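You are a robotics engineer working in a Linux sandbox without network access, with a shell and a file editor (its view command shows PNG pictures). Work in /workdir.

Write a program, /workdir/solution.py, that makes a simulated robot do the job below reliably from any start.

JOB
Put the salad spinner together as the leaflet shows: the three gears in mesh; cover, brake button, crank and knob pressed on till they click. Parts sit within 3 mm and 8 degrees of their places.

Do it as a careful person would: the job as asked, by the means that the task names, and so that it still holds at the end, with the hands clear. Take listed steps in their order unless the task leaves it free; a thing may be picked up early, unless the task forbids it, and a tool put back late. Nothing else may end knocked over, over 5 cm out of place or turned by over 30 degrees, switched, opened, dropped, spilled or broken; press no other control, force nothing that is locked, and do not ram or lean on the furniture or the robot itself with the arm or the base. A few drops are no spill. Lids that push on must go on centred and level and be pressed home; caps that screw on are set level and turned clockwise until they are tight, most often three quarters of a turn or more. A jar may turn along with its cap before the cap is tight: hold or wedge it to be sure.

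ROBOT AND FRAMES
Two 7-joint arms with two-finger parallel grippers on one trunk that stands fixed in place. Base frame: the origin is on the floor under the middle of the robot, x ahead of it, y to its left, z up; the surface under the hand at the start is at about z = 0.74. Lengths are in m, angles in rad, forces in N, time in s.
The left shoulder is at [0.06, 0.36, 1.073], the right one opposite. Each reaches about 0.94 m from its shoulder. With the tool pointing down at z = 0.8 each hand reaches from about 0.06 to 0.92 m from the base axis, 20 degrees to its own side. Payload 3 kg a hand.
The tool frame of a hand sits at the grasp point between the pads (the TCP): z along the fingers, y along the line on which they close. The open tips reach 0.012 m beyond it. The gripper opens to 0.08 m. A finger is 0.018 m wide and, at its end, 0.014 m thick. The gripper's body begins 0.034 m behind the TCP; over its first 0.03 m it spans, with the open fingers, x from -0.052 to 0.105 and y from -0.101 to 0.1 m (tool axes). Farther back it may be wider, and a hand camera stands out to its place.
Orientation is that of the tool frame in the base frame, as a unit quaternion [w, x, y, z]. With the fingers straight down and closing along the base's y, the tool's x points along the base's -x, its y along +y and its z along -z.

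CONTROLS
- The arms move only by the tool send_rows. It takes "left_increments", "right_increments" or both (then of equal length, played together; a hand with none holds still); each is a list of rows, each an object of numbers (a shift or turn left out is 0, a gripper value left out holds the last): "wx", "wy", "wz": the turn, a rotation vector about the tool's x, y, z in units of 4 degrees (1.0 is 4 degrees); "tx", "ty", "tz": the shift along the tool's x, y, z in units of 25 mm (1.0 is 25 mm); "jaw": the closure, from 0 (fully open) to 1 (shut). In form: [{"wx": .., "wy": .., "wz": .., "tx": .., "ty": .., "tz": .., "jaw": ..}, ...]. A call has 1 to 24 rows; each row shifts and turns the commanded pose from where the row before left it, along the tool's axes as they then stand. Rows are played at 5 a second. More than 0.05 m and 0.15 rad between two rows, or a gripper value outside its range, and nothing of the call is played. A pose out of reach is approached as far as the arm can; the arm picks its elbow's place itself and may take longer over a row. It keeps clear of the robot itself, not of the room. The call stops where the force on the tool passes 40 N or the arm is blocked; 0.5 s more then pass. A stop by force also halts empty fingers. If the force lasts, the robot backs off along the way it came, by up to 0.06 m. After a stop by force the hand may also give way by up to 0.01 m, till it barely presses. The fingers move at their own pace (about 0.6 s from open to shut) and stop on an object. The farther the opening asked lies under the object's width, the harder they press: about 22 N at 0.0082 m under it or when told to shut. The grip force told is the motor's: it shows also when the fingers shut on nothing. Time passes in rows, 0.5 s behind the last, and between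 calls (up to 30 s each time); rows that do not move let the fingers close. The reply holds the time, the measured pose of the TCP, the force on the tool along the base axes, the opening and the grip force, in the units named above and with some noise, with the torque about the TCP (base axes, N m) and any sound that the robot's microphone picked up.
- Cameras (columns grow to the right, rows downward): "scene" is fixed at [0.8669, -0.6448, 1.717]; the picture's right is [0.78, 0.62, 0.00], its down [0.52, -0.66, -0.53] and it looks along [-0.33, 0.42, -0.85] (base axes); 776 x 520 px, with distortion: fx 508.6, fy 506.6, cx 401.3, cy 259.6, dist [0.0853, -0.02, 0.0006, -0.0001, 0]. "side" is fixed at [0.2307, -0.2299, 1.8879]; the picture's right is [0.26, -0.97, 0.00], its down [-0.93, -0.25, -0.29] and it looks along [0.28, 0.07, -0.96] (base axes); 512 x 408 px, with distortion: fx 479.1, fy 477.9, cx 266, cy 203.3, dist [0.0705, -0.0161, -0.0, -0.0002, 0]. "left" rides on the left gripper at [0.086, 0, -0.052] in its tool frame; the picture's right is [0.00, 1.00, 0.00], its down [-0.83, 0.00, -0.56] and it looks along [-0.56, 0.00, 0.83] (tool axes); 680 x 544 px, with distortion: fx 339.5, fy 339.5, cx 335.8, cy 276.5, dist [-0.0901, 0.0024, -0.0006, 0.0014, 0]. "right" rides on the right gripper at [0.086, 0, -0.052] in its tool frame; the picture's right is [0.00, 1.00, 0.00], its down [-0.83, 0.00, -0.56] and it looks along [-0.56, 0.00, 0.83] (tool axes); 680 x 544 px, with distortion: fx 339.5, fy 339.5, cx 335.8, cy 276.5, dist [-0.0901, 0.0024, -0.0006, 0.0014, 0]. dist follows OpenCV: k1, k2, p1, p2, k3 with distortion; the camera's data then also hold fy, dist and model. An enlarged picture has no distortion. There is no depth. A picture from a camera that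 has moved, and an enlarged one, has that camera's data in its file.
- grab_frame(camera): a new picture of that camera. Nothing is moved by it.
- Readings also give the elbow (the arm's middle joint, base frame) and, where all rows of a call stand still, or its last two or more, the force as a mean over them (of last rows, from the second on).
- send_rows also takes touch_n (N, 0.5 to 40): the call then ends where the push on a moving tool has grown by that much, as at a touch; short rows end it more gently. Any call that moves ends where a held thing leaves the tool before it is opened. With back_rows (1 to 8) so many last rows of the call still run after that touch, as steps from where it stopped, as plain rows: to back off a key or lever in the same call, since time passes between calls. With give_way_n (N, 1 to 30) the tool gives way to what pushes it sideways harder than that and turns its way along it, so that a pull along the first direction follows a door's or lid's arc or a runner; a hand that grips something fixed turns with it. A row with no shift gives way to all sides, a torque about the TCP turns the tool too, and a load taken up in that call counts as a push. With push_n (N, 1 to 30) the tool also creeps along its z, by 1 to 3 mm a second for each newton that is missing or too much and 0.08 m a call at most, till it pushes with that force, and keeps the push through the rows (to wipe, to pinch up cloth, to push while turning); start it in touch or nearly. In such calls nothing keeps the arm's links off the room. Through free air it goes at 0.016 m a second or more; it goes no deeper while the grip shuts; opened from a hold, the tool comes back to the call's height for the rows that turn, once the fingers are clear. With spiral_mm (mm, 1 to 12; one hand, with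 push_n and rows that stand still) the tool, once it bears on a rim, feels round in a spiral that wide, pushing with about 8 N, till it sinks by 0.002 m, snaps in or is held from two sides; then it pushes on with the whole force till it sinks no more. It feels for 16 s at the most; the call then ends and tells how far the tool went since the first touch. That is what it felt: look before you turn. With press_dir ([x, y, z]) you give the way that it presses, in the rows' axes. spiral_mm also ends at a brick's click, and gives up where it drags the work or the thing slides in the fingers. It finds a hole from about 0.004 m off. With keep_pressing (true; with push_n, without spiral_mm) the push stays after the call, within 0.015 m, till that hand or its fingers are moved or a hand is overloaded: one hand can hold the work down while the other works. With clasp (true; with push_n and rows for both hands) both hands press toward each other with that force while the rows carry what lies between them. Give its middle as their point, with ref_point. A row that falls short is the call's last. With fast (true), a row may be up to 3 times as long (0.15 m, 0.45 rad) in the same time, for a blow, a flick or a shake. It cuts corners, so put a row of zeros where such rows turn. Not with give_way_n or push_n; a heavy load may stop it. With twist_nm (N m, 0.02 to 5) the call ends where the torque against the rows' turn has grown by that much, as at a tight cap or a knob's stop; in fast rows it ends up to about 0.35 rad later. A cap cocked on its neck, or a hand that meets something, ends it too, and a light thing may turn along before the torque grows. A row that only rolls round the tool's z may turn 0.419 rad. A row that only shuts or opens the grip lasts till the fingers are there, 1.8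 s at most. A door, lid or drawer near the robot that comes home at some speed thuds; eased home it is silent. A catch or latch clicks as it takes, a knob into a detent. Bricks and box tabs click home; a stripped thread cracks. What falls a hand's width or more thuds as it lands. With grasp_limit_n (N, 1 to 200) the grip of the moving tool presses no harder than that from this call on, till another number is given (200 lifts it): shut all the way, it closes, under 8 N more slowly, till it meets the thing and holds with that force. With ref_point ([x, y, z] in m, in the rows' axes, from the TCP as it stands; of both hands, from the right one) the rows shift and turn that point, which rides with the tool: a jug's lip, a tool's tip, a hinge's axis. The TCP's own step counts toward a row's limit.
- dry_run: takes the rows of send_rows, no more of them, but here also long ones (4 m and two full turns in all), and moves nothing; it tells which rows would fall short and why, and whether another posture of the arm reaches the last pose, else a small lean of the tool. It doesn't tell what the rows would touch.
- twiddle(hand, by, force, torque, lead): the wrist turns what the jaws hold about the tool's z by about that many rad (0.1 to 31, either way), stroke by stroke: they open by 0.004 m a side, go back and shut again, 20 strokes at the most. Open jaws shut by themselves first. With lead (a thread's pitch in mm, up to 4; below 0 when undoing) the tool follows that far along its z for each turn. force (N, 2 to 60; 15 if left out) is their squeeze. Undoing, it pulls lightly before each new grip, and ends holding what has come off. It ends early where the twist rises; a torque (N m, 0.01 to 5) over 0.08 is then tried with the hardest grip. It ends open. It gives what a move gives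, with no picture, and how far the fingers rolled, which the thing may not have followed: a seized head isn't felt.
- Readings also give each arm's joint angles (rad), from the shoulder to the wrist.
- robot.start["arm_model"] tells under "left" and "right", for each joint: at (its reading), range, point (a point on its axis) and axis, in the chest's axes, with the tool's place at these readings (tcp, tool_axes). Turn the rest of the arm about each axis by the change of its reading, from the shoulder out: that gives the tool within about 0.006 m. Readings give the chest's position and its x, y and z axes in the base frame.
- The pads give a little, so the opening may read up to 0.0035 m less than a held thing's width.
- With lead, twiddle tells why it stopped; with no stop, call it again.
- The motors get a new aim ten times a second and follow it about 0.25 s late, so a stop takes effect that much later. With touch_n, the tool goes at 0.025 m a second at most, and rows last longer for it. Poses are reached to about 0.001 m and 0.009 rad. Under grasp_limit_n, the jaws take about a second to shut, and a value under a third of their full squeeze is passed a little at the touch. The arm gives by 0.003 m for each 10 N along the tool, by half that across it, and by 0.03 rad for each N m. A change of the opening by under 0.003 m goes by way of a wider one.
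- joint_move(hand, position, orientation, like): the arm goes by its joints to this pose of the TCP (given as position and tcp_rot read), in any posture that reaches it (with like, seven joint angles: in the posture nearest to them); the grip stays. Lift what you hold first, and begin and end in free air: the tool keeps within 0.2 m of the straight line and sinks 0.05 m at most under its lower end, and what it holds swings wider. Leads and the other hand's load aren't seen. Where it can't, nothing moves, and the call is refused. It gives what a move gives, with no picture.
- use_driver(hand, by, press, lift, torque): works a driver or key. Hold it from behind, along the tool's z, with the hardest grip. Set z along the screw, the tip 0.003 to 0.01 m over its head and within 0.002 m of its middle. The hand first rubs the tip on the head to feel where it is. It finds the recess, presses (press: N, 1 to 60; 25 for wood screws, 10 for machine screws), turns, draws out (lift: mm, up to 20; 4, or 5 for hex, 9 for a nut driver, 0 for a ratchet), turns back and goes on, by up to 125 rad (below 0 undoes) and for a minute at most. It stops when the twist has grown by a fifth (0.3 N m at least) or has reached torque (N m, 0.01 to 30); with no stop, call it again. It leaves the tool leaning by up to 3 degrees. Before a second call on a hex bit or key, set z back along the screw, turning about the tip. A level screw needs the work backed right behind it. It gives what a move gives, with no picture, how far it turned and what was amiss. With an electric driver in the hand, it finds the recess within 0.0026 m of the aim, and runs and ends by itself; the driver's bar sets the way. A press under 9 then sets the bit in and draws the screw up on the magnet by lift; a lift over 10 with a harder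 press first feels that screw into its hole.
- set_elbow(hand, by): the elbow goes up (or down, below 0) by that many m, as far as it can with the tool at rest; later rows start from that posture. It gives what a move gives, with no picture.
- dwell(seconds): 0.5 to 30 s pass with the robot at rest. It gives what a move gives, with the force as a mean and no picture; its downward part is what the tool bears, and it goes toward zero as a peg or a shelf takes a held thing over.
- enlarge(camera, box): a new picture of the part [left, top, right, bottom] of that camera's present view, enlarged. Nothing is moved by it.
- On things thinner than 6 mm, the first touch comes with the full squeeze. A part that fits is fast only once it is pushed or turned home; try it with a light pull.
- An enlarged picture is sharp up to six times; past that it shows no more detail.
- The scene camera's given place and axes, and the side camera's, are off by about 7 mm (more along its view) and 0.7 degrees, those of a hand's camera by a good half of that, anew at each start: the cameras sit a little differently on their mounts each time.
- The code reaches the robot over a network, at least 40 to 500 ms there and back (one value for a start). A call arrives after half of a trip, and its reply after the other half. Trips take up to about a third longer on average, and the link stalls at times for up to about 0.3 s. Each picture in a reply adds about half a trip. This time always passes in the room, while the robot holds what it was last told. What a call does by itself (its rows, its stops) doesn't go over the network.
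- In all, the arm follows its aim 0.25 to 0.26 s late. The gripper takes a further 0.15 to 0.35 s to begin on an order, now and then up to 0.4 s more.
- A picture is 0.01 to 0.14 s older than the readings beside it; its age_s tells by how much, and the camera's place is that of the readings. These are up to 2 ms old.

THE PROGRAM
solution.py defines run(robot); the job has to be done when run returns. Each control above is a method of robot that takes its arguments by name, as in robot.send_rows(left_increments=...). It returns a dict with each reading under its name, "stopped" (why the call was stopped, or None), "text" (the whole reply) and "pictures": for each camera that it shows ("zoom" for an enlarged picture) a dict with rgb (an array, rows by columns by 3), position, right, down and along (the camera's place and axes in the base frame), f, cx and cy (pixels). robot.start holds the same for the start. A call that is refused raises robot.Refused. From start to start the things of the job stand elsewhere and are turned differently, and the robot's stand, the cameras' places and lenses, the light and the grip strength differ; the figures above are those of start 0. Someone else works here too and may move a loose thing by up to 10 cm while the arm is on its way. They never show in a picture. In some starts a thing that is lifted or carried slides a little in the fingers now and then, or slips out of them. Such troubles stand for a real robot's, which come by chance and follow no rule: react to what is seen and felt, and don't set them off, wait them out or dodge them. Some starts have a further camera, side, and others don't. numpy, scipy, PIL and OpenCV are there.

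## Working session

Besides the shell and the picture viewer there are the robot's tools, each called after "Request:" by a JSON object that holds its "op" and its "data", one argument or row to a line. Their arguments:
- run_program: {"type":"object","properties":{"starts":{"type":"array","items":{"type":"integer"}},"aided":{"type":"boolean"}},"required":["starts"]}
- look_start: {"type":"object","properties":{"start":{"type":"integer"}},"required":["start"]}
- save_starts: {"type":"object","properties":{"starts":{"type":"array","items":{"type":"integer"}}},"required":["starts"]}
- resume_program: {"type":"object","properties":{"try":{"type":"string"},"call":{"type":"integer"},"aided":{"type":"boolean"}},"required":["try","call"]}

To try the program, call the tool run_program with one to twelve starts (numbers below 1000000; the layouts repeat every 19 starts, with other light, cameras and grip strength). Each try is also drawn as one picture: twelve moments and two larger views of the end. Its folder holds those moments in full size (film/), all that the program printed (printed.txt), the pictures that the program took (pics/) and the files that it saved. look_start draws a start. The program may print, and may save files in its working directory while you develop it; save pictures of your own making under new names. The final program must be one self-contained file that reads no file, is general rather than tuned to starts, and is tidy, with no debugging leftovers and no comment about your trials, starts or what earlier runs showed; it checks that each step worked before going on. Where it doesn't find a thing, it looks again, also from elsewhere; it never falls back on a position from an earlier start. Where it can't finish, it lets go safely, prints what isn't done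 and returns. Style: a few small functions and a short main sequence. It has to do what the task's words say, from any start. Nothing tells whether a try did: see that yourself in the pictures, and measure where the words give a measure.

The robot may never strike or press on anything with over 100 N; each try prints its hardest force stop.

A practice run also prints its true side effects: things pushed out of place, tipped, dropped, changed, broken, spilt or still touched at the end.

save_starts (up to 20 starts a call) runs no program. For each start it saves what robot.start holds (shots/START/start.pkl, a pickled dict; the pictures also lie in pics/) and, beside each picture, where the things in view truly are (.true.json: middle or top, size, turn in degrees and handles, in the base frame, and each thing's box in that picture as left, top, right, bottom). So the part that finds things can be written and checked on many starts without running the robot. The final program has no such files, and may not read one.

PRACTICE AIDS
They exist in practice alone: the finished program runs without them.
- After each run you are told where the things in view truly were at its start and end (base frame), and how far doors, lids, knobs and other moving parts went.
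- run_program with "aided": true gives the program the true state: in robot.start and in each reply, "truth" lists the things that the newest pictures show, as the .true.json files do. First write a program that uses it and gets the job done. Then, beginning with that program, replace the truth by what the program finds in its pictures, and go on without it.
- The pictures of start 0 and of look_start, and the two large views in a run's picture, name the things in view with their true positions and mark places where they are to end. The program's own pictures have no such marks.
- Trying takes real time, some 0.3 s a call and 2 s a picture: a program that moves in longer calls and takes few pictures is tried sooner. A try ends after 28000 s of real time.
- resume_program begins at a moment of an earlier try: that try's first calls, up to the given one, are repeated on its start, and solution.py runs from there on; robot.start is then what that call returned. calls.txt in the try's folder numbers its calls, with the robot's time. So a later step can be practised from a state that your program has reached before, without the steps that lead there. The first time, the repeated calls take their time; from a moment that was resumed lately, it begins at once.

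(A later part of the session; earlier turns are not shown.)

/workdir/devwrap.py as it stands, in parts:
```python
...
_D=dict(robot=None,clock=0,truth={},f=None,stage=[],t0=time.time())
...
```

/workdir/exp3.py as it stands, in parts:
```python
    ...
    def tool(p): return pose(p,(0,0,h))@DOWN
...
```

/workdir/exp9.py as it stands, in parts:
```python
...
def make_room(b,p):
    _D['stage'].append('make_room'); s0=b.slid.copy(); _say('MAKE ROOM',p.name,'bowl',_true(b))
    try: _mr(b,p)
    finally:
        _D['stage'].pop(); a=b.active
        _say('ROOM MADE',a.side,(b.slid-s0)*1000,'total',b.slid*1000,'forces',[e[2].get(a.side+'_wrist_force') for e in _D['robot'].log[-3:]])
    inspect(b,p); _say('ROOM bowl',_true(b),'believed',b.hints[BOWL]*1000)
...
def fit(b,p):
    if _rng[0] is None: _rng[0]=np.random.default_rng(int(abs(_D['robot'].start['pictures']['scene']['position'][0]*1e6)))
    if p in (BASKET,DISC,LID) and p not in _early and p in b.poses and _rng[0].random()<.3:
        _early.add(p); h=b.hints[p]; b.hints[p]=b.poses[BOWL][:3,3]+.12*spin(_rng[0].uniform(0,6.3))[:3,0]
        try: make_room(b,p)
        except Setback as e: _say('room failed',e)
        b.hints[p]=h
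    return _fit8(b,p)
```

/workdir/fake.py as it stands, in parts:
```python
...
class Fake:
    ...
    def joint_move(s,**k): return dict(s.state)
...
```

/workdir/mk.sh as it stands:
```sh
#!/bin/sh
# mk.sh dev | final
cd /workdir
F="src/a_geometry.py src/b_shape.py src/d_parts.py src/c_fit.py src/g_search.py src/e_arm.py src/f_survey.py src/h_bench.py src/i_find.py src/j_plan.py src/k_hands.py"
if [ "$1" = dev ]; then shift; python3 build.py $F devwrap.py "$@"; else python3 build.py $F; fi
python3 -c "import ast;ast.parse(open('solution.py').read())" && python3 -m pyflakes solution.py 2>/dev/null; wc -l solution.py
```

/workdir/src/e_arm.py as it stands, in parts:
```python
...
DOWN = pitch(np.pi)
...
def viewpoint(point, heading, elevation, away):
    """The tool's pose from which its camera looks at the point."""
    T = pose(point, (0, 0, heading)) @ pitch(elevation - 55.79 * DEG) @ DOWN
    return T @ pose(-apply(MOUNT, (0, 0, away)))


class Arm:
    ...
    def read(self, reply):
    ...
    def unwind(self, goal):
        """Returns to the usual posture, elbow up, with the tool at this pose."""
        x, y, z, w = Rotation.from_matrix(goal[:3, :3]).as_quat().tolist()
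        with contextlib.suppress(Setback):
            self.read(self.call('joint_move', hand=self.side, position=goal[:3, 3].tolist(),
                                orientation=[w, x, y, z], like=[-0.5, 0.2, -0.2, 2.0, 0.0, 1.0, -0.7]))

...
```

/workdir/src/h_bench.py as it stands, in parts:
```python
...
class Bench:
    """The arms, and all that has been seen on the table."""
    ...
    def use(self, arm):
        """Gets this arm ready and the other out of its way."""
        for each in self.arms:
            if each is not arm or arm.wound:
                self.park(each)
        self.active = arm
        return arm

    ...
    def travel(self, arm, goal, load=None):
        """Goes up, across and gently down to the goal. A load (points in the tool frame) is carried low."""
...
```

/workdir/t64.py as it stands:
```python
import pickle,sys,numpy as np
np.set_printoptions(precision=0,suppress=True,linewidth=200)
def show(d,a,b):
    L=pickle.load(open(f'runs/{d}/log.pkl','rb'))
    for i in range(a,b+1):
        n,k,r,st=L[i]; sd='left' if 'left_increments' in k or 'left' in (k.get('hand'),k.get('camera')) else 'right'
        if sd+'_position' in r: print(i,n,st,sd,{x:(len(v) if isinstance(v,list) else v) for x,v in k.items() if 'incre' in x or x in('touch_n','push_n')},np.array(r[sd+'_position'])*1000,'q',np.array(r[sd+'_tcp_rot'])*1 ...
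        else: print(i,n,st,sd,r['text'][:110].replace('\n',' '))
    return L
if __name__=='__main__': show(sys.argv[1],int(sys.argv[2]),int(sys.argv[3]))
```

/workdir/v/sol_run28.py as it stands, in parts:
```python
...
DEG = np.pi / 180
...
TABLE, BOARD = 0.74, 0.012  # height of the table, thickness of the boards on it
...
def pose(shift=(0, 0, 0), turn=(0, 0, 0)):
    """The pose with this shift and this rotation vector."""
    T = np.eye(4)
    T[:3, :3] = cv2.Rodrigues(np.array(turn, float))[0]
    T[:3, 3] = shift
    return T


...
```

```bash
cd /workdir && cat > exp10.py <<'E'
# ---- experiment: the wrist is put into the flipped posture
def _run(robot):
    b=Bench(robot); _D['bench']=b
    def st(arm,t):
        r=robot.dwell(seconds=.5); print(arm.side,t,np.degrees(r[arm.side+'_joint angles']).round(),arm.tool[:3,3]*1000,arm.flipped)
    for arm in b.arms:
        b.use(arm); s=arm.sign; arm.unwind(pose((.45,.2*s,.95))@DOWN)
        q=np.array((25,55,78,-18),float)*(1,s,1,s); q/=np.linalg.norm(q)
        try: arm.read(robot.joint_move(hand=arm.side,position=[.512,.12*s,.838],orientation=q.tolist(),like=np.radians([-16,36,25,127,-102,-19,38]).tolist()))
        except robot.Refused as e: print('refused',e)
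        st(arm,'set')
        for k in range(3):
            try: b.travel(arm,viewpoint((.38,.2*s,TABLE+.43),0,72*DEG,0)); t='ok'
            except Setback as e: t=str(e)
            st(arm,t)
def _verdict(r): pass
E
./mk.sh dev exp10.py
```

```text
1730 solution.py
```

Request:
{"op": "run_program", "data": {
  "starts": [267],
  "aided": true
}}

```text
start 267: the program ran to its end; ended at 56 s after 22 calls; force stops 0; side effects: none; picture: runs/032_start267/film.png
truly, at the start (base frame, m): spinner bowl middle [0.589, 0.005, 0.784], turned -90.0 degrees; spinner basket middle [0.641, 0.426, 0.786], turned 77.0 degrees; drive disc middle [0.634, 0.191, 0.775], turned -90.0 degrees; spinner lid middle [0.626, -0.193, 0.768], turned -90.0 degrees; small gear middle [0.427, 0.372, 0.744], turned -28.0 degrees; idler gear middle [0.453, 0.454, 0.752], turned 22.0 degrees; large gear middle [0.437, 0.075, 0.76], turned 38.0 degrees; gear cover middle [0.714, -0.405, 0.769], turned -55.0 degrees; brake button middle [0.458, -0.309, 0.763], turned -102.0 degrees; spinner crank middle [0.404, -0.112, 0.753], turned -74.0 degrees; spinner knob middle [0.411, -0.237, 0.752], turned -99.0 degrees; prep board middle [0.584, 0.281, 0.746], turned -90.0 degrees; prep board middle [0.584, -0.271, 0.746], turned -90.0 degrees; spinner leaflet middle [0.889, 0.026, 0.873], turned -75.0 degrees
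truly, at the end (base frame, m): spinner bowl middle [0.589, 0.005, 0.784], turned -90.0 degrees; spinner basket middle [0.641, 0.426, 0.786], turned 77.0 degrees; drive disc middle [0.634, 0.191, 0.775], turned -90.0 degrees; spinner lid middle [0.626, -0.193, 0.768], turned -90.0 degrees; small gear middle [0.427, 0.372, 0.744], turned -28.0 degrees; idler gear middle [0.453, 0.454, 0.752], turned 22.0 degrees; large gear middle [0.437, 0.075, 0.76], turned 38.0 degrees; gear cover middle [0.714, -0.405, 0.769], turned -55.0 degrees; brake button middle [0.458, -0.309, 0.763], turned -102.0 degrees; spinner crank middle [0.404, -0.112, 0.753], turned -74.0 degrees; spinner knob middle [0.411, -0.237, 0.752], turned -99.0 degrees; prep board middle [0.584, -0.271, 0.746], turned -90.0 degrees
left set [ -13.   34.   20.  127. -105.  -22.   42.] [512.2 119.9 837.7] False
left the way was blocked [-16. -16.  40. 129.  12.  64.  17.] [ 489.9  146.4 1089.7] False
left ok [-17. -17.  34. 128.  13.  83.  10.] [ 447.2  201.5 1097. ] False
left ok [-17. -17.  34. 127.  13.  83.  11.] [ 448.3  200.2 1095.2] False
right set [ -12.   34.   20.  126. -107.  -23.   44.] [ 512.2 -119.4  837.9] False
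right the way was blocked [-16. -16.  40. 129.  12.  63.  17.] [ 490.4 -146.8 1090.3] False
right ok [-17. -17.  34. 127.  14.  83.  11.] [ 447.2 -199.1 1097.1] False
right ok [-17. -17.  34. 127.  13.  83.  11.] [ 448.8 -200.5 1095.5] False
```

```bash
cd /workdir && sed -i 's/_rng\[0\].random()<.3/_rng[0].random()<.08/' exp9.py && ./mk.sh dev exp8b.py exp9.py && python3 fake.py 0 3 && awk 'length>120' src/*.py
```

```text
1774 solution.py
0: bas:l0/0 dis:l0/0 lid:r0/0 sma:l0/0 idl:r0/0 lar:r0/0 cov:r0/-0 bra:r0/0 cra:r0/0 kno:r0/0 153 s 23
3: bas:l0/0 dis:l0/0 lid:r0/0 sma:l0/0 idl:l0/0 lar:r0/0 cov:r0/0 bra:r0/0 cra:r0/0 kno:r0/0 154 s 21
```

Request:
{"op": "run_program", "data": {
  "starts": [278,279,280,281,282,283,284,285,286,287,288,292],
  "aided": true
}}

```text
start 278: the program ran to its end; ended at 1854 s after 876 calls; force stops 1, the hardest at 40 N; side effects: none; picture: runs/033_start278/film.png
truly, at the start (base frame, m): spinner bowl middle [0.486, -0.033, 0.784], turned -85.0 degrees; spinner basket middle [0.422, 0.481, 0.78], turned 31.0 degrees; drive disc middle [0.505, 0.249, 0.775], turned -104.0 degrees; spinner lid middle [0.521, -0.244, 0.768], turned -89.0 degrees; small gear middle [0.696, 0.267, 0.744], turned -86.0 degrees; idler gear middle [0.294, 0.182, 0.745], turned 50.0 degrees; large gear middle [0.334, -0.074, 0.76], turned 67.0 degrees; gear cover middle [0.558, -0.464, 0.771], turned -134.0 degrees; brake button middle [0.365, -0.306, 0.763], turned 36.0 degrees; spinner crank middle [0.302, -0.195, 0.753], turned -146.0 degrees; spinner knob middle [0.362, -0.476, 0.766], turned -90.0 degrees; prep board middle [0.48, -0.322, 0.746], turned -89.0 degrees; spinner leaflet middle [0.763, -0.004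, 0.873], turned -98.0 degrees; prep board middle [0.472, 0.263, 0.746], turned -92.0 degrees
truly, at the end (base frame, m): spinner bowl middle [0.52, -0.029, 0.784], turned -92.0 degrees; spinner basket middle [0.52, -0.029, 0.782], turned 23.0 degrees; drive disc middle [0.52, -0.029, 0.829], turned -100.0 degrees; spinner lid middle [0.521, -0.029, 0.838], turned -98.0 degrees; small gear middle [0.52, -0.029, 0.847], turned -100.0 degrees; idler gear middle [0.537, -0.047, 0.847], turned 80.0 degrees; large gear middle [0.515, -0.074, 0.863], turned 173.0 degrees; gear cover middle [0.517, -0.057, 0.851], turned -98.0 degrees; brake button middle [0.528, 0.024, 0.843], turned 17.0 degrees; spinner crank middle [0.518, -0.056, 0.884], turned 83.0 degrees; spinner knob middle [0.52, -0.036, 0.892], turned -91.0 degrees
idler gear: there is no way to take hold of it
large gear: there is no way to take hold of it
cover: it would not go on
brake button: it is no longer where it was seen
The salad spinner is put together.

start 279: the program ran to its end; ended at 756 s after 444 calls; force stops 0; side effects: none; picture: runs/033_start279/film.png
truly, at the start (base frame, m): spinner bowl middle [0.677, -0.005, 0.784], turned -96.0 degrees; spinner basket middle [0.824, 0.376, 0.786], turned -11.0 degrees; drive disc middle [0.654, 0.2, 0.775], turned -178.0 degrees; spinner lid middle [0.719, -0.235, 0.768], turned 103.0 degrees; small gear middle [0.501, 0.328, 0.744], turned 156.0 degrees; idler gear middle [0.691, 0.441, 0.757], turned -71.0 degrees; large gear middle [0.572, 0.428, 0.772], turned 123.0 degrees; gear cover middle [0.583, -0.5, 0.766], turned -43.0 degrees; brake button middle [0.529, 0.11, 0.751], turned 70.0 degrees; spinner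 crank middle [0.502, 0.053, 0.753], turned 77.0 degrees; spinner knob middle [0.802, -0.378, 0.766], turned -17.0 degrees; prep board middle [0.674, -0.287, 0.746], turned -91.0 degrees; spinner leaflet middle [0.988, -0.05, 0.873], turned -80.0 degrees; prep board middle [0.7, 0.277, 0.746], turned -88.0 degrees
truly, at the end (base frame, m): spinner bowl middle [0.675, -0.002, 0.784], turned -93.0 degrees; spinner basket middle [0.675, -0.002, 0.782], turned 3.0 degrees; drive disc middle [0.675, -0.002, 0.829], turned -179.0 degrees; spinner lid middle [0.676, -0.003, 0.838], turned -92.0 degrees; small gear middle [0.675, -0.002, 0.847], turned 91.0 degrees; idler gear middle [0.694, -0.02, 0.847], turned -61.0 degrees; large gear middle [0.674, -0.048, 0.863], turned 87.0 degrees; gear cover middle [0.675, -0.031, 0.851], turned -92.0 degrees; brake button middle [0.678, 0.051, 0.843], turned 57.0 degrees; spinner crank middle [0.675, -0.03, 0.884], turned 87.0 degrees; spinner knob middle [0.676, -0.01, 0.892], turned -15.0 degrees
The salad spinner is put together.

start 280: the program ran to its end; ended at 1329 s after 613 calls; force stops 0; side effects: none; picture: runs/033_start280/film.png
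truly, at the start (base frame, m): spinner bowl middle [0.526, -0.143, 0.784], turned -89.0 degrees; spinner basket middle [0.618, 0.289, 0.786], turned 176.0 degrees; drive disc middle [0.584, 0.041, 0.775], turned -90.0 degrees; spinner lid middle [0.531, -0.344, 0.768], turned -172.0 degrees; small gear middle [0.348, -0.002, 0.744], turned 171.0 degrees; idler gear middle [0.408, -0.015, 0.757], turned -50.0 degrees; large gear middle [0.364, 0.174, 0.76], turned -89.0 degrees; gear cover middle [0.686, -0.517, 0.768], turned -18.0 degrees; brake button middle [0.676, -0.175, 0.751], turned 156.0 degrees; spinner crank middle [0.376, -0.322, 0.759], turned 172.0 degrees; spinner knob middle [0.386, -0.564, 0.754], turned -108.0 degrees; prep board middle [0.534, 0.131, 0.746], turned -90.0 degrees; prep board middle [0.534, -0.421, 0.746], turned -90.0 degrees; spinner leaflet middle [0.814, -0.066, 0.873], turned -94.0 degrees
truly, at the end (base frame, m): spinner bowl middle [0.523, -0.162, 0.784], turned -88.0 degrees; spinner basket middle [0.522, -0.162, 0.782], turned -176.0 degrees; drive disc middle [0.522, -0.161, 0.829], turned -117.0 degrees; spinner lid middle [0.522, -0.161, 0.838], turned -118.0 degrees; small gear middle [0.522, -0.161, 0.847], turned -119.0 degrees; idler gear middle [0.531, -0.185, 0.847], turned 92.0 degrees; large gear middle [0.5, -0.201, 0.863], turned -119.0 degrees; gear cover middle [0.508, -0.186, 0.851], turned -118.0 degrees; brake button middle [0.547, -0.114, 0.843], turned 95.0 degrees; spinner crank middle [0.509, -0.186, 0.884], turned 61.0 degrees; spinner knob middle [0.519, -0.169, 0.892], turned -107.0 degrees; prep board middle [0.534, -0.421, 0.746], turned -90.0 degrees
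idler gear: there is no way to take hold of it
brake button: there is no way to take hold of it
The salad spinner is put together.

start 281: the program ran to its end; ended at 1142 s after 592 calls; force stops 0; side effects: none; picture: runs/033_start281/film.png
truly, at the start (base frame, m): spinner bowl middle [0.583, -0.148, 0.784], turned -87.0 degrees; spinner basket middle [0.655, 0.275, 0.786], turned 17.0 degrees; drive disc middle [0.634, 0.041, 0.775], turned -90.0 degrees; spinner lid middle [0.626, -0.343, 0.768], turned -90.0 degrees; small gear middle [0.404, 0.136, 0.744], turned 74.0 degrees; idler gear middle [0.48, 0.242, 0.757], turned 51.0 degrees; large gear middle [0.41, -0.135, 0.76], turned -97.0 degrees; gear cover middle [0.496, -0.621, 0.767], turned -94.0 degrees; brake button middle [0.427, -0.457, 0.751], turned -31.0 degrees; spinner crank middle [0.441, -0.295, 0.761], turned -172.0 degrees; spinner knob middle [0.511, -0.474, 0.766], turned 12.0 degrees; prep board middle [0.584, -0.421, 0.746], turned -90.0 degrees; prep board middle [0.584, 0.131, 0.746], turned -90.0 degrees
truly, at the end (base frame, m): spinner bowl middle [0.583, -0.148, 0.784], turned -87.0 degrees; spinner basket middle [0.582, -0.148, 0.782], turned 1.0 degrees; drive disc middle [0.582, -0.148, 0.829], turned -61.0 degrees; spinner lid middle [0.582, -0.147, 0.838], turned -60.0 degrees; small gear middle [0.582, -0.148, 0.847], turned 120.0 degrees; idler gear middle [0.606, -0.151, 0.847], turned 61.0 degrees; large gear middle [0.604, -0.186, 0.863], turned -62.0 degrees; gear cover middle [0.596, -0.171, 0.851], turned -60.0 degrees; brake button middle [0.555, -0.1, 0.843], turned 61.0 degrees; spinner crank middle [0.596, -0.17, 0.884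], turned 119.0 degrees; spinner knob middle [0.587, -0.153, 0.892], turned 15.0 degrees; prep board middle [0.584, -0.421, 0.746], turned -90.0 degrees
basket: it slipped out of the fingers
disc: it slipped out of the fingers
The salad spinner is put together.

start 282: the program ran to its end; ended at 1041 s after 569 calls; force stops 0; side effects: none; picture: runs/033_start282/film.png
truly, at the start (base frame, m): spinner bowl middle [0.687, 0.058, 0.784], turned -90.0 degrees; spinner basket middle [0.553, 0.237, 0.786], turned 179.0 degrees; drive disc middle [0.726, 0.254, 0.775], turned -87.0 degrees; spinner lid middle [0.727, -0.148, 0.768], turned -94.0 degrees; small gear middle [0.677, 0.45, 0.756], turned 165.0 degrees; idler gear middle [0.659, 0.395, 0.757], turned 17.0 degrees; large gear middle [0.552, 0.026, 0.76], turned -54.0 degrees; gear cover middle [0.554, -0.175, 0.771], turned 63.0 degrees; brake button middle [0.506, -0.369, 0.751], turned 176.0 degrees; spinner crank middle [0.832, -0.351, 0.753], turned 134.0 degrees; spinner knob middle [0.642, -0.384, 0.766], turned 127.0 degrees; prep board middle [0.672, 0.341, 0.746], turned -87.0 degrees; prep board middle [0.68, -0.223, 0.746], turned -94.0 degrees
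truly, at the end (base frame, m): spinner bowl middle [0.707, 0.091, 0.784], turned -91.0 degrees; spinner basket middle [0.707, 0.092, 0.782], turned 176.0 degrees; drive disc middle [0.707, 0.092, 0.829], turned -62.0 degrees; spinner lid middle [0.708, 0.092, 0.838], turned -60.0 degrees; small gear middle [0.707, 0.093, 0.847], turned 120.0 degrees; idler gear middle [0.732, 0.087, 0.847], turned 31.0 degrees; large gear middle [0.731, 0.053, 0.863], turned -62.0 degrees; gear cover middle [0.722, 0.068, 0.851], turned -60.0 degrees; brake button middle [0.681, 0.139, 0.843], turned -85.0 degrees; spinner crank middle [0.722, 0.069, 0.884], turned 119.0 degrees; spinner knob middle [0.712, 0.086, 0.892], turned 115.0 degrees
brake button: there is no way to take hold of it
The salad spinner is put together.

start 283: the program ran to its end; ended at 1009 s after 588 calls; force stops 0; side effects: none; picture: runs/033_start283/film.png
truly, at the start (base frame, m): spinner bowl middle [0.631, 0.099, 0.784], turned -92.0 degrees; spinner basket middle [0.742, 0.534, 0.786], turned -58.0 degrees; drive disc middle [0.684, 0.291, 0.775], turned -90.0 degrees; spinner lid middle [0.676, -0.093, 0.768], turned -90.0 degrees; small gear middle [0.462, 0.326, 0.744], turned -160.0 degrees; idler gear middle [0.54, 0.291, 0.757], turned -158.0 degrees; large gear middle [0.452, 0.199, 0.76], turned -112.0 degrees; gear cover middle [0.658, -0.273, 0.771], turned 22.0 degrees; brake button middle [0.462, -0.055, 0.751], turned 30.0 degrees; spinner crank middle [0.788, -0.298, 0.759], turned -39.0 degrees; spinner knob middle [0.568, -0.368, 0.754], turned 87.0 degrees; prep board middle [0.634, 0.381, 0.746], turned -90.0 degrees; prep board middle [0.634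, -0.171, 0.746], turned -90.0 degrees
truly, at the end (base frame, m): spinner bowl middle [0.658, 0.073, 0.784], turned -90.0 degrees; spinner basket middle [0.659, 0.074, 0.782], turned -60.0 degrees; drive disc middle [0.659, 0.073, 0.829], turned -60.0 degrees; spinner lid middle [0.66, 0.073, 0.838], turned -60.0 degrees; small gear middle [0.659, 0.074, 0.847], turned 120.0 degrees; idler gear middle [0.684, 0.069, 0.847], turned -27.0 degrees; large gear middle [0.683, 0.034, 0.863], turned -153.0 degrees; gear cover middle [0.674, 0.049, 0.851], turned -60.0 degrees; brake button middle [0.632, 0.12, 0.843], turned 29.0 degrees; spinner crank middle [0.675, 0.051, 0.884], turned 117.0 degrees; spinner knob middle [0.667, 0.068, 0.892], turned 85.0 degrees
idler gear: there is no way to take hold of it
idler gear: the fingers did not close on it
The salad spinner is put together.

start 284: the program ran to its end; ended at 1320 s after 660 calls; force stops 1, the hardest at 40 N; side effects: none; picture: runs/033_start284/film.png
truly, at the start (base frame, m): spinner bowl middle [0.535, -0.091, 0.784], turned -93.0 degrees; spinner basket middle [0.601, 0.351, 0.786], turned 151.0 degrees; drive disc middle [0.576, 0.095, 0.775], turned -91.0 degrees; spinner lid middle [0.576, -0.293, 0.768], turned -90.0 degrees; small gear middle [0.465, 0.278, 0.756], turned -125.0 degrees; idler gear middle [0.368, -0.081, 0.745], turned 109.0 degrees; large gear middle [0.344, -0.155, 0.76], turned 131.0 degrees; gear cover middle [0.679, -0.472, 0.769], turned 73.0 degrees; brake button middle [0.371, -0.462, 0.751], turned 152.0 degrees; spinner crank middle [0.529, -0.565, 0.753], turned 162.0 degrees; spinner knob middle [0.39, -0.351, 0.754], turned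 -78.0 degrees; prep board middle [0.534, -0.371, 0.746], turned -90.0 degrees; prep board middle [0.528, 0.186, 0.746], turned -91.0 degrees
truly, at the end (base frame, m): spinner bowl middle [0.552, -0.125, 0.784], turned -91.0 degrees; spinner basket middle [0.553, -0.125, 0.782], turned 153.0 degrees; drive disc middle [0.553, -0.124, 0.829], turned -87.0 degrees; spinner lid middle [0.552, -0.124, 0.838], turned -91.0 degrees; small gear middle [0.552, -0.124, 0.847], turned -85.0 degrees; idler gear middle [0.571, -0.14, 0.847], turned -125.0 degrees; large gear middle [0.551, -0.169, 0.863], turned 92.0 degrees; gear cover middle [0.552, -0.152, 0.851], turned -91.0 degrees; brake button middle [0.553, -0.07, 0.843], turned -153.0 degrees; spinner crank middle [0.55, -0.151, 0.884], turned 92.0 degrees; spinner knob middle [0.549, -0.131, 0.892], turned -73.0 degrees
small gear: there is no way to take hold of it
crank: there is no way to take hold of it
The salad spinner is put together.

start 285: the program ran to its end; ended at 1267 s after 758 calls; force stops 0; side effects: none; picture: runs/033_start285/film.png
truly, at the start (base frame, m): spinner bowl middle [0.596, -0.099, 0.784], turned -89.0 degrees; spinner basket middle [0.656, 0.299, 0.786], turned -14.0 degrees; drive disc middle [0.667, 0.091, 0.775], turned -180.0 degrees; spinner lid middle [0.632, -0.306, 0.768], turned -176.0 degrees; small gear middle [0.417, 0.33, 0.744], turned -113.0 degrees; idler gear middle [0.452, 0.071, 0.754], turned -156.0 degrees; large gear middle [0.519, 0.118, 0.772], turned 176.0 degrees; gear cover middle [0.666, -0.553, 0.769], turned -113.0 degrees; brake button middle [0.542, -0.526, 0.763], turned 44.0 degrees; spinner crank middle [0.441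, -0.102, 0.753], turned -63.0 degrees; spinner knob middle [0.557, -0.448, 0.766], turned 38.0 degrees; prep board middle [0.587, -0.37, 0.746], turned -91.0 degrees; prep board middle [0.59, 0.179, 0.746], turned -91.0 degrees; spinner leaflet middle [0.873, -0.022, 0.873], turned -93.0 degrees
truly, at the end (base frame, m): spinner bowl middle [0.602, -0.087, 0.784], turned -85.0 degrees; spinner basket middle [0.603, -0.087, 0.782], turned 3.0 degrees; drive disc middle [0.603, -0.087, 0.829], turned -175.0 degrees; spinner lid middle [0.603, -0.087, 0.838], turned -83.0 degrees; small gear middle [0.602, -0.086, 0.847], turned -86.0 degrees; idler gear middle [0.624, -0.1, 0.847], turned -50.0 degrees; large gear middle [0.609, -0.133, 0.862], turned -178.0 degrees; gear cover middle [0.606, -0.115, 0.85], turned -83.0 degrees; brake button middle [0.552, -0.182, 0.75], turned -169.0 degrees; spinner crank middle [0.441, -0.102, 0.753], turned -63.0 degrees; spinner knob middle [0.557, -0.448, 0.766], turned 38.0 degrees; prep board middle [0.587, -0.37, 0.746], turned -91.0 degrees; spinner leaflet middle [0.873, -0.022, 0.873], turned -93.0 degrees
small gear: it slipped out of the fingers
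large gear: there is no way to take hold of it
brake button: it is no longer where it was seen
brake button: the way was blocked
brake button: there is no place to look from
brake button: there is no place to look from
brake button: there is no place to look from
brake button: there is no place to look from
brake button: there is no place to look from
brake button: there is no place to look from
brake button: there is no place to look from
brake button: there is no place to look from
brake button: there is no place to look from
brake button: there is no place to look from
brake button: there is no place to look from
Stopped because the brake button would not go into its place. Not fitted: brake button, crank, knob.

start 286: the program ran to its end; ended at 2123 s after 1166 calls; force stops 0; side effects: none; picture: runs/033_start286/film.png
truly, at the start (base frame, m): spinner bowl middle [0.589, 0.005, 0.784], turned -90.0 degrees; spinner basket middle [0.641, 0.426, 0.786], turned 77.0 degrees; drive disc middle [0.634, 0.191, 0.775], turned -90.0 degrees; spinner lid middle [0.626, -0.193, 0.768], turned -90.0 degrees; small gear middle [0.427, 0.372, 0.744], turned -28.0 degrees; idler gear middle [0.453, 0.454, 0.752], turned 22.0 degrees; large gear middle [0.437, 0.075, 0.76], turned 38.0 degrees; gear cover middle [0.714, -0.405, 0.769], turned -55.0 degrees; brake button middle [0.458, -0.309, 0.763], turned -102.0 degrees; spinner crank middle [0.404, -0.112, 0.753], turned -74.0 degrees; spinner knob middle [0.411, -0.237, 0.752], turned -99.0 degrees; prep board middle [0.584, -0.271, 0.746], turned -90.0 degrees; prep board middle [0.584, 0.281, 0.746], turned -90.0 degrees
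truly, at the end (base frame, m): spinner bowl middle [0.624, 0.05, 0.784], turned -90.0 degrees; spinner basket middle [0.624, 0.05, 0.782], turned 67.0 degrees; drive disc middle [0.624, 0.05, 0.829], turned -58.0 degrees; spinner lid middle [0.624, 0.05, 0.838], turned -61.0 degrees; small gear middle [0.624, 0.049, 0.847], turned -59.0 degrees; idler gear middle [0.649, 0.046, 0.847], turned -122.0 degrees; large gear middle [0.647, 0.01, 0.862], turned 29.0 degrees; gear cover middle [0.638, 0.026, 0.851], turned -61.0 degrees; brake button middle [0.598, 0.097, 0.843], turned -103.0 degrees; spinner crank middle [0.512, -0.198, 0.765], turned 31.0 degrees; spinner knob middle [0.411, -0.237, 0.752], turned -99.0 degrees
basket: it slipped out of the fingers
lid: it slipped out of the fingers
small gear: there is no way to take hold of it
crank: there is no way to take hold of it
crank: it is no longer where it was seen
Stopped because the crank would not go into its place. Not fitted: crank, knob.

start 287: the program ran to its end; ended at 1565 s after 813 calls; force stops 0; side effects: none; picture: runs/033_start287/film.png
truly, at the start (base frame, m): spinner bowl middle [0.486, -0.094, 0.784], turned -94.0 degrees; spinner basket middle [0.58, 0.351, 0.786], turned -46.0 degrees; drive disc middle [0.533, 0.132, 0.775], turned 28.0 degrees; spinner lid middle [0.526, -0.293, 0.768], turned -90.0 degrees; small gear middle [0.328, 0.104, 0.744], turned 49.0 degrees; idler gear middle [0.302, 0.26, 0.745], turned 75.0 degrees; large gear middle [0.388, 0.368, 0.767], turned 64.0 degrees; gear cover middle [0.631, -0.479, 0.768], turned 179.0 degrees; brake button middle [0.616, -0.172, 0.751], turned 111.0 degrees; spinner crank middle [0.295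, -0.204, 0.753], turned -43.0 degrees; spinner knob middle [0.391, -0.313, 0.766], turned -125.0 degrees; prep board middle [0.48, 0.187, 0.746], turned -87.0 degrees; prep board middle [0.484, -0.371, 0.746], turned -90.0 degrees; spinner leaflet middle [0.783, -0.134, 0.873], turned -78.0 degrees
truly, at the end (base frame, m): spinner bowl middle [0.473, -0.056, 0.784], turned -93.0 degrees; spinner basket middle [0.473, -0.056, 0.782], turned -60.0 degrees; drive disc middle [0.473, -0.056, 0.829], turned 0.0 degrees; spinner lid middle [0.473, -0.055, 0.838], turned -91.0 degrees; small gear middle [0.473, -0.056, 0.847], turned 90.0 degrees; idler gear middle [0.491, -0.071, 0.847], turned -122.0 degrees; large gear middle [0.472, -0.1, 0.863], turned -180.0 degrees; gear cover middle [0.472, -0.083, 0.851], turned -91.0 degrees; brake button middle [0.474, -0.001, 0.843], turned 80.0 degrees; spinner crank middle [0.471, -0.082, 0.884], turned 91.0 degrees; spinner knob middle [0.471, -0.063, 0.892], turned -172.0 degrees
idler gear: there is no way to take hold of it
large gear: there is no way to take hold of it
knob: there is no way to take hold of it
knob: it is no longer where it was seen
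knob: there is no way to take hold of it
The salad spinner is put together.

start 288: the program ran to its end; ended at 1142 s after 548 calls; force stops 0; side effects: none; picture: runs/033_start288/film.png
truly, at the start (base frame, m): spinner bowl middle [0.546, -0.044, 0.784], turned -89.0 degrees; spinner basket middle [0.584, 0.362, 0.786], turned -132.0 degrees; drive disc middle [0.584, 0.141, 0.775], turned -90.0 degrees; spinner lid middle [0.575, -0.237, 0.768], turned -90.0 degrees; small gear middle [0.412, 0.449, 0.744], turned -47.0 degrees; idler gear middle [0.385, 0.397, 0.745], turned 89.0 degrees; large gear middle [0.451, 0.133, 0.772], turned -144.0 degrees; gear cover middle [0.645, -0.428, 0.771], turned 104.0 degrees; brake button middle [0.696, -0.287, 0.751], turned -25.0 degrees; spinner crank middle [0.363, -0.033, 0.753], turned 19.0 degrees; spinner knob middle [0.518, -0.522, 0.754], turned -57.0 degrees; prep board middle [0.534, 0.231, 0.746], turned -90.0 degrees; prep board middle [0.533, -0.316, 0.746], turned -90.0 degrees; spinner leaflet middle [0.828, -0.062, 0.873], turned -89.0 degrees
truly, at the end (base frame, m): spinner bowl middle [0.573, -0.018, 0.784], turned -91.0 degrees; spinner basket middle [0.573, -0.018, 0.782], turned -120.0 degrees; drive disc middle [0.574, -0.018, 0.829], turned -62.0 degrees; spinner lid middle [0.574, -0.017, 0.838], turned -63.0 degrees; small gear middle [0.574, -0.019, 0.847], turned -62.0 degrees; idler gear middle [0.597, -0.023, 0.847], turned 86.0 degrees; large gear middle [0.594, -0.058, 0.863], turned -153.0 degrees; gear cover middle [0.586, -0.042, 0.851], turned -63.0 degrees; brake button middle [0.549, 0.031, 0.843], turned 33.0 degrees; spinner crank middle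 [0.586, -0.041, 0.884], turned 117.0 degrees; spinner knob middle [0.577, -0.024, 0.892], turned -60.0 degrees
crank: there is no way to take hold of it
The salad spinner is put together.

start 292: the program ran to its end; ended at 1249 s after 694 calls; force stops 0; side effects: none; picture: runs/033_start292/film.png
truly, at the start (base frame, m): spinner bowl middle [0.595, -0.037, 0.784], turned -84.0 degrees; spinner basket middle [0.622, 0.355, 0.786], turned 158.0 degrees; drive disc middle [0.638, 0.155, 0.775], turned -90.0 degrees; spinner lid middle [0.618, -0.243, 0.768], turned -90.0 degrees; small gear middle [0.398, 0.277, 0.744], turned -169.0 degrees; idler gear middle [0.413, 0.173, 0.745], turned 43.0 degrees; large gear middle [0.447, -0.052, 0.76], turned 23.0 degrees; gear cover middle [0.548, -0.516, 0.766], turned -177.0 degrees; brake button middle [0.395, -0.234, 0.751], turned 142.0 degrees; spinner crank middle [0.453, -0.355, 0.765], turned -60.0 degrees; spinner knob middle [0.594, -0.412, 0.766], turned -28.0 degrees; prep board middle [0.588, 0.245, 0.746], turned -90.0 degrees; prep board middle [0.576, -0.321, 0.746], turned -90.0 degrees; spinner leaflet middle [0.895, -0.039, 0.873], turned -76.0 degrees
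truly, at the end (base frame, m): spinner bowl middle [0.577, 0.003, 0.784], turned -82.0 degrees; spinner basket middle [0.576, 0.003, 0.782], turned 152.0 degrees; drive disc middle [0.577, 0.003, 0.829], turned -30.0 degrees; spinner lid middle [0.577, 0.003, 0.838], turned -120.0 degrees; small gear middle [0.576, 0.003, 0.847], turned -120.0 degrees; idler gear middle [0.586, -0.02, 0.847], turned 31.0 degrees; large gear middle [0.554, -0.036, 0.863], turned 58.0 degrees; gear cover middle [0.563, -0.021, 0.851], turned -120.0 degrees; brake button middle [0.604, 0.05, 0.843], turned -148.0 degrees; spinner crank middle [0.564, -0.02, 0.884], turned 58.0 degrees; spinner knob middle [0.574, -0.003, 0.892], turned -153.0 degrees
brake button: there is no way to take hold of it
knob: there is no way to take hold of it
The salad spinner is put together.
```

```bash
cd /workdir; grep -h "ROOM MADE" runs/033_*/trace.txt | cut -c12-80 | tr '\n' ';' | sed 's/ROOM MADE//g; s/  */ /g'; echo; grep HARDSTOP runs/033_*/trace.txt | cut -c1-140; sed -n '/TUCK brake/,$p' runs/033_start285/trace.txt | cut -c1-200 | awk '!/dry:/ || n++<6' | head -40
```

```text
 left [-27.8 27.8 0. ] total [-27.8 27.8 0. ] forces ; left [36.9 9.9 0. ] total [ 9.1 37.7 0. ] forces [[-0.7; left [ 27.9 -27.9 0. ] total [37. 9.8 0. ] forces [[0; left [ 33.6 -19.4 0. ] total [ 33.6 -19.4 0. ] forces ; right [-37.8 0. 0. ] total [ -4.1 -19.4 0. ] forces; right [18.9 32.7 0. ] total [18.9 32.7 0. ] forces [[-1.; left [ 27.4 -27.4 0. ] total [ 27.4 -27.4 0. ] forces ; left [ 19.3 -33.4 0. ] total [ 19.3 -33.4 0. ] forces ; right [-36.8 0. 0. ] total [-17.5 -33.4 0. ] forces; right [38.3 0. 0. ] total [ 20.7 -33.4 0. ] forces [[; right [-33.8 -19.5 0. ] total [-33.8 -19.5 0. ] forces; left [ 13. -13. 0.]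 total [-20.8 -32.5 0. ] forces [[-; right [18.7 32.4 0. ] total [18.7 32.4 0. ] forces [[0.6; left [0. 0. 0.] total [18.7 32.4 0. ] forces [None, [-0.5; left [-10.1 37.5 0. ] total [-10.1 37.5 0. ] forces ; right [0. 0. 0.] total [-10.1 37.5 0. ] forces [None, [; right [0. 0. 0.] total [-10.1 37.5 0. ] forces [None, [; right [0. 0. 0.] total [-10.1 37.5 0. ] forces [None, [; right [27.3 27.3 0. ] total [27.3 27.3 0. ] forces [[0.4; left [ 9.7 36.2 0. ] total [ 9.7 36.2 0. ] forces [[-0.1; left [-28. 0. 0.] total [-18.3 36.2 0. ] forces [[-;
runs/033_start278/trace.txt: 1161 #503     HARDSTOP make_room stopped in row 10 (left hand): the force on the tool passed its limit at 40 N 
runs/033_start284/trace.txt: 1158 #573     HARDSTOP make_room stopped in row 5 (right hand): the force on the tool passed its limit at 40 N 
```

```bash
cd /workdir && sed -n '/TUCK crank/,$p' runs/033_start286/trace.txt | cut -c1-200 | grep -v "fit lid\|fit large\|survey done" | head -70
```

```text
 1254 #691  TUCK crank left side 226 d 95
 1265 #696    fit crank 1 moved [ 0.   0.2 -0.1] yaw 0.2 tilt 0.5 q 0.84 | err [-0.2  0.5  0.1] true tilt 0 yaw -74
 1276 #704  picked crank opening 53.8 off [-0.   0.  -0.4]
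 1291 #709  ===== crank
 1327 #730  search crank l [527.  -30.6 739.3] yaw -8.7 tilt 0.5 q 0.73 1s | err [ 0.7 -0.2 -0.6] true tilt 0 yaw -9
 1327 #730  MAKE ROOM crank bowl (array([608.,  36., 784.]), 0, -89.0)
 1335 #736  ROOM MADE left [0. 0. 0.] total [18.7 32.4  0. ] forces [None, [-0.5, -0.3, -0.8], None]
 1343 #742  ROOM bowl (array([608.,  36., 784.]), 0, -89.0) believed [607.4  36.6 784.6]
 1343 #742  !! transfer crank there is no way to take hold of it
 1359 #754  search crank l [526.6 -30.3 740.5] yaw -8.8 tilt 0.5 q 0.73 2s | err [0.3 0.  0.5] true tilt 0 yaw -9
 1359 #754  choose left 24 None None 0s 
 1359 #755  choose left 24 tool tilt 45 lean 45 head -110 -> [ 523.6 -155.3  752.1] yaw -60.0 tilt 0.5 head -161 turn None [16.5 -2.4 17.4] 0s ROUGH
 1377 #759    fit crank 1 moved [-0.6  0.2 -0.3] yaw -0.4 tilt 1.8 q 0.72 | err [ 0.   0.5 -0.2] true tilt 0 yaw -9
 1389 #767  picked crank opening 20.7 off [0.7 0.  2.6]
 1391 #768    DRAW OUT [-13.5 -12.7   9.8]
 1403 #772     stopped in set_down crank : stopped in row 18 (left hand): the force on the tool changed by as much as was asked; the commanded pose now l
 1422 #787  search lid l [623.8  50.5 837.4] yaw 79.3 tilt 179.7 q 0.46 60s | err [ -0.2   0.4 -16.1] true tilt 0 yaw -61
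 1464 #794  search crank r [ 527.4 -170.3  752.7] yaw -1.7 tilt 0.6 q 0.78 2s | err [0.3 0.3 0.8] true tilt 0 yaw -2
 1464 #794  choose right 425 None None 0s 
 1473 #795  choose left 373 None None 0s 
 1473 #796  choose right 425 tool tilt 1 lean 0 head 13 -> [ 527. -170.  752.] yaw 0.0 tilt 0.0 head 15 turn None [ 0.  0. 13.] 1s 
 1486 #802    fit crank 1 moved [ 0.2 -0.1 -0.4] yaw -0.1 tilt 0.2 q 0.78 | err [0.6 0.2 0.2] true tilt 0 yaw -2
 1496 #810  picked crank opening 20.9 off [ 0.4 -0.  -1.1]
 1504 #813     stopped in set_down crank : stopped in row 17 (right hand): the force on the tool changed by as much as was asked; the commanded pose now 
 1524 #828  search crank r [ 528.5 -169.9  752.8] yaw -0.5 tilt 0.1 q 0.85 2s | err [-0.5 -0.   0.7] true tilt 0 yaw -1
 1524 #828  choose right 432 None None 0s 
 1531 #829  choose left 370 None None 0s 
 1531 #830  choose right 432 tool tilt 0 lean 0 head 15 -> [ 527. -170.  752.] yaw 0.0 tilt 0.0 head 15 turn None [ 0.  0. 13.] 1s 
 1546 #838    fit crank 1 moved [ 0.6  0.2 -0.4] yaw -0.0 tilt 0.3 q 0.78 | err [0.  0.2 0.4] true tilt 0 yaw -1
 1557 #846  picked crank opening 20.5 off [-0.1 -0.  -0.4]
 1565 #849     stopped in set_down crank : stopped in row 18 (right hand): the force on the tool changed by as much as was asked; the commanded pose now 
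 1597 #866  search crank r [ 525.9 -170.9  752.5] yaw 0.4 tilt 0.6 q 0.78 2s | err [-0.2 -0.7  0.6] true tilt 0 yaw 0
 1597 #866  choose right 422 None None 0s 
 1606 #867  choose left 375 None None 0s 
 1606 #868  choose right 422 tool tilt 1 lean 0 head 15 -> [ 527. -170.  752.] yaw 0.0 tilt 0.0 head 15 turn None [ 0.  0. 13.] 1s 
 1615 #872    fit crank 1 moved [ 0.3  0.2 -0.1] yaw 0.0 tilt 0.3 q 0.78 | err [ 0.2 -0.4  0.3] true tilt 0 yaw 0
 1626 #880  picked crank opening 20.6 off [0.4 0.  0.5]
 1634 #883     stopped in set_down crank : stopped in row 19 (right hand): the force on the tool changed by as much as was asked; the commanded pose now 
 1654 #898  search crank r [ 528.6 -171.8  752.3] yaw 0.2 tilt 0.1 q 0.85 2s | err [-0.4  0.3  0.3] true tilt 0 yaw 0
 1654 #898  choose right 418 None None 0s 
 1661 #899  choose left 365 None None 0s 
 1661 #900  choose right 418 tool tilt 0 lean 0 head 15 -> [ 527. -170.  752.] yaw 0.0 tilt 0.0 head 15 turn None [ 0.  0. 13.] 1s 
 1675 #908    fit crank 1 moved [ 0.2 -0.1  0. ] yaw -0.0 tilt 0.3 q 0.78 | err [-0.2  0.2  0.3] true tilt 0 yaw 0
 1686 #916  picked crank opening 20.8 off [ 1.2  0.  -0.3]
 1694 #919     stopped in set_down crank : stopped in row 19 (right hand): the force on the tool changed by as much as was asked; the commanded pose now 
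 1713 #934  search crank r [ 529.5 -168.9  752.7] yaw 4.5 tilt 0.2 q 0.61 2s | err [0.4 0.5 0.7] true tilt 0 yaw 4
 1713 #934  choose right 417 None None 0s 
 1720 #935  choose left 374 None None 0s 
 1720 #936  choose right 417 tool tilt 0 lean 0 head 20 -> [ 529.3 -178.5  752. ] yaw 30.0 tilt 0.0 head 45 turn None [ 0.  0. 13.] 1s 
 1731 #941    fit crank 1 moved [ 0.6 -0.1 -0.3] yaw -0.1 tilt 0.3 q 0.78 | err [1.1 0.4 0.3] true tilt 0 yaw 4
 1742 #949  picked crank opening 20.7 off [ 1.3  0.  -0.4]
 1752 #953     stopped in set_down crank : stopped in row 19 (right hand): the force on the tool changed by as much as was asked; the commanded pose now 
 1770 #968  search crank r [ 531.4 -178.9  753. ] yaw 32.0 tilt 0.5 q 0.81 2s | err [-0.1 -0.   0.9] true tilt 0 yaw 32
 1770 #968  choose right 388 None None 0s 
 1778 #969  choose left 378 None None 0s 
 1778 #970  choose right 388 tool tilt 1 lean 0 head 47 -> [ 529.3 -178.5  752. ] yaw 30.0 tilt 0.0 head 45 turn None [ 0.  0. 13.] 1s 
 1788 #975    fit crank 1 moved [ 0.5  0.5 -0.7] yaw 0.1 tilt 0.2 q 0.73 | err [0.3 0.7 0.2] true tilt 0 yaw 32
 1800 #983  picked crank opening 20.5 off [0.5 0.  0.6]
 1808 #987     stopped in set_down crank : stopped in row 17 (right hand): the force on the tool changed by as much as was asked; the commanded pose now 
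 1827 #1002 search crank r [ 530.4 -179.3  752.7] yaw 30.3 tilt 0.2 q 0.84 2s | err [0.1 0.3 0.6] true tilt 0 yaw 30
 1827 #1002 choose right 395 None None 0s 
 1836 #1003 choose left 379 None None 0s 
 1836 #1004 choose right 395 tool tilt 0 lean 0 head 45 -> [ 529.3 -178.5  752. ] yaw 30.0 tilt 0.0 head 45 turn None [ 0.  0. 13.] 1s 
 1847 #1009   fit crank 1 moved [ 0.5  0.3 -0.4] yaw 0.1 tilt 0.1 q 0.71 | err [0.6 0.7 0.2] true tilt 0 yaw 30
 1858 #1017 picked crank opening 20.6 off [ 0.3 -0.  -0.3]
 1866 #1020    stopped in set_down crank : stopped in row 18 (right hand): the force on the tool changed by as much as was asked; the commanded pose now 
 1884 #1035 search crank r [ 530.1 -178.1  752.3] yaw 30.1 tilt 0.1 q 0.84 2s | err [-0.2  0.4  0.3] true tilt 0 yaw 30
 1884 #1035 choose right 390 None None 0s 
 1891 #1036 choose left 369 None None 0s 
 1891 #1037 choose right 390 tool tilt 0 lean 0 head 45 -> [ 529.3 -178.5  752. ] yaw 30.0 tilt 0.0 head 45 turn None [ 0.  0. 13.] 1s 
```

```bash
cd /workdir && sed -n '/===== brake/,$p' runs/033_start285/trace.txt | cut -c1-230 | awk '!/dry:/ || n++<5' | head -24; python3 t64.py 033_start278 499 505 | cut -c1-230;  python3 t64.py 033_start284 570 575 | cut -c1-230
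```

```text
 1080 #543  ===== brake button
 1080 #544  choose right 341 tool tilt 0 lean 0 head 77 -> [573.8 -74.7 831.7] yaw 2.5 tilt 0.0 head 71 turn 90 [ 0.  0. 21.] 0s 
 1090 #548    fit brake button 1 moved [ 3.7 -5.4 -0.3] yaw 0.0 tilt 0.9 q 0.06 | err [ 33.5 -65.2  -0.2] true tilt 90 yaw 27
 1092 #549  !! transfer brake button it is no longer where it was seen
 1103 #556    fit lid 2 moved [0.1 0.  0.2] yaw 0.1 tilt 0.1 q 0.74 | err [ 0.3  0.3 -0.2] true tilt 0 yaw -87
 1132 #570  survey done
 1140 #576  search brake button r [ 516.4 -475.9  763.8] yaw -11.1 tilt 90.9 q 0.69 3s | err [-0.5 -0.   0.6] true tilt 90 yaw 27
 1140 #576  choose right 39 None None 0s 
 1140 #577  choose right 39 tool tilt 31 lean 60 head -64 -> [491.1  74.4 752.2] yaw -150.0 tilt 5.0 head 157 turn None [ 1.8 -2.4 19.3] 0s 
 1157 #582    fit brake button 1 moved [ 0.6  0.4 -0.4] yaw 0.1 tilt 89.2 q 0.73 | err [0.1 0.3 0.5] true tilt 90 yaw 27
 1168 #590  picked brake button opening 20.9 off [0.8 0.  0.4]
 1232 #629     dry: right hand would fall short: row 8, 9, 10, 11, 12, 13, 14, 15, 16, 17, 18, 19, 20, 21, 22, 23, 24 (row 8: joint 5, 6, 7 at its end (1 is at the should
 1232 #630     dry: right hand would fall short: row 8, 9, 10, 11, 12, 13, 14, 15, 16, 17, 18, 19, 20, 21, 22, 23, 24 (row 8: joint 5, 6, 7 at its end (1 is at the should
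 1232 #631     dry: right hand would fall short: row 8, 9, 10, 11, 12, 13, 14, 15, 16, 17, 18, 19, 20, 21, 22, 23, 24 (row 8: joint 5, 6, 7 at its end (1 is at the should
 1232 #632     dry: right hand would fall short: row 8, 9, 10, 11, 12, 13, 14, 15, 16, 17, 18, 19, 20, 21, 22, 23, 24 (row 8: joint 5, 6, 7 at its end (1 is at the should
 1232 #633     dry: right hand would fall short: row 8, 9, 10, 11, 12, 13, 14, 15, 16, 17, 18, 19, 20, 21, 22, 23, 24 (row 8: joint 5, 6, 7 at its end (1 is at the should
 1232 #640  choose right 1 None None 0s 
 1236 #641     stopped in free_hand brake button : stopped in row 4 (right hand): the force on the tool changed by as much as was asked; the commanded pose now l
 1239 #643  !! transfer brake button the way was blocked
 1240 #654  !! inspect brake button there is no place to look from
 1240 #664  !! inspect brake button there is no place to look from
 1240 #674  !! inspect brake button there is no place to look from
 1240 #684  !! inspect brake button there is no place to look from
 1240 #694  !! inspect brake button there is no place to look from
499 dry_run make_room left every row is in reach
500 send_rows make_room left {'left_increments': 1} [ 505.  718. 1050.] q [ -0.   0. 100.  -0.] j [-64.   6.  26. 115.  -3.  60. -37.] F [-0.7, 0.5, -0.6] op 0.0794 
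501 send_rows make_room left {'left_increments': 21} [422.  74. 856.] q [ 0. 38. 92.  0.] j [-21.  17.  56. 144. -30.  30.  15.] F [-0.7, 0.5, 1.5] op 0.0794 
502 send_rows make_room left {'left_increments': 6, 'touch_n': 5} [421.  74. 832.] q [ 0. 38. 92.  0.] j [-16.  21.  49. 143. -36.  28.  19.] F [0.0, -1.1, 0.2] op 0.0794 
503 send_rows make_room left {'left_increments': 21, 'touch_n': 10} [436.  60. 831.] q [ 0. 38. 92.  0.] j [-13.  24.  47. 139. -37.  30.  20.] F [-0.1, 0.0, -0.7] op 0.0794 stopped in row 10 (left hand): the force on the tool pas
504 send_rows make_room left {'left_increments': 14, 'touch_n': 10} [450.  45. 832.] q [ 0. 38. 92.  0.] j [-11.  26.  46. 135. -38.  32.  21.] F [0.3, -0.9, 0.0] op 0.0794 stopped in row 10 (left hand): the force on the tool chan
505 send_rows make_room left {'left_increments': 7, 'touch_n': 10} [460.  35. 833.] q [ 0. 38. 92.  0.] j [ -9.  28.  45. 132. -38.  33.  21.] F [-0.7, 1.7, 0.0] op 0.0795 
570 send_rows make_room right {'right_increments': 6, 'touch_n': 5} [ 414. -124.  832.] q [ -0.  -0. 100.  -0.] j [ 10.  10.  22. 151. -10.  21.  41.] F [-0.7, -1.2, -1.1] op 0.08 
571 send_rows make_room right {'right_increments': 21, 'touch_n': 10} [ 443. -126.  831.] q [  0.   0. 100.   0.] j [  9.  12.  20. 147. -11.  22.  40.] F [0.4, 0.3, 0.7] op 0.08 stopped in row 13 (right hand): the force on the to
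572 send_rows make_room right {'right_increments': 11, 'touch_n': 10} [ 456. -125.  832.] q [ -0.   0. 100.   0.] j [  9.  14.  20. 145. -12.  23.  39.] F [0.0, 0.1, -0.2] op 0.08 stopped in row 7 (right hand): the force on the to
573 send_rows make_room right {'right_increments': 7, 'touch_n': 10} [ 459. -125.  832.] q [ -0.  -0. 100.   0.] j [  9.  14.  20. 144. -12.  23.  39.] F [-0.3, 0.4, 1.5] op 0.08 stopped in row 5 (right hand): the force on the too
574 send_rows make_room right {'right_increments': 6, 'touch_n': 10} [ 468. -125.  832.] q [ -0.  -0. 100.   0.] j [  9.  15.  19. 143. -12.  24.  38.] F [-4.1, 0.7, 1.0] op 0.08 
575 send_rows make_room right {'right_increments': 5} [ 454. -125.  831.] q [ -0.  -0. 100.   0.] j [  9.  14.  20. 145. -12.  23.  39.] F [0.4, -0.9, 0.0] op 0.08 
```

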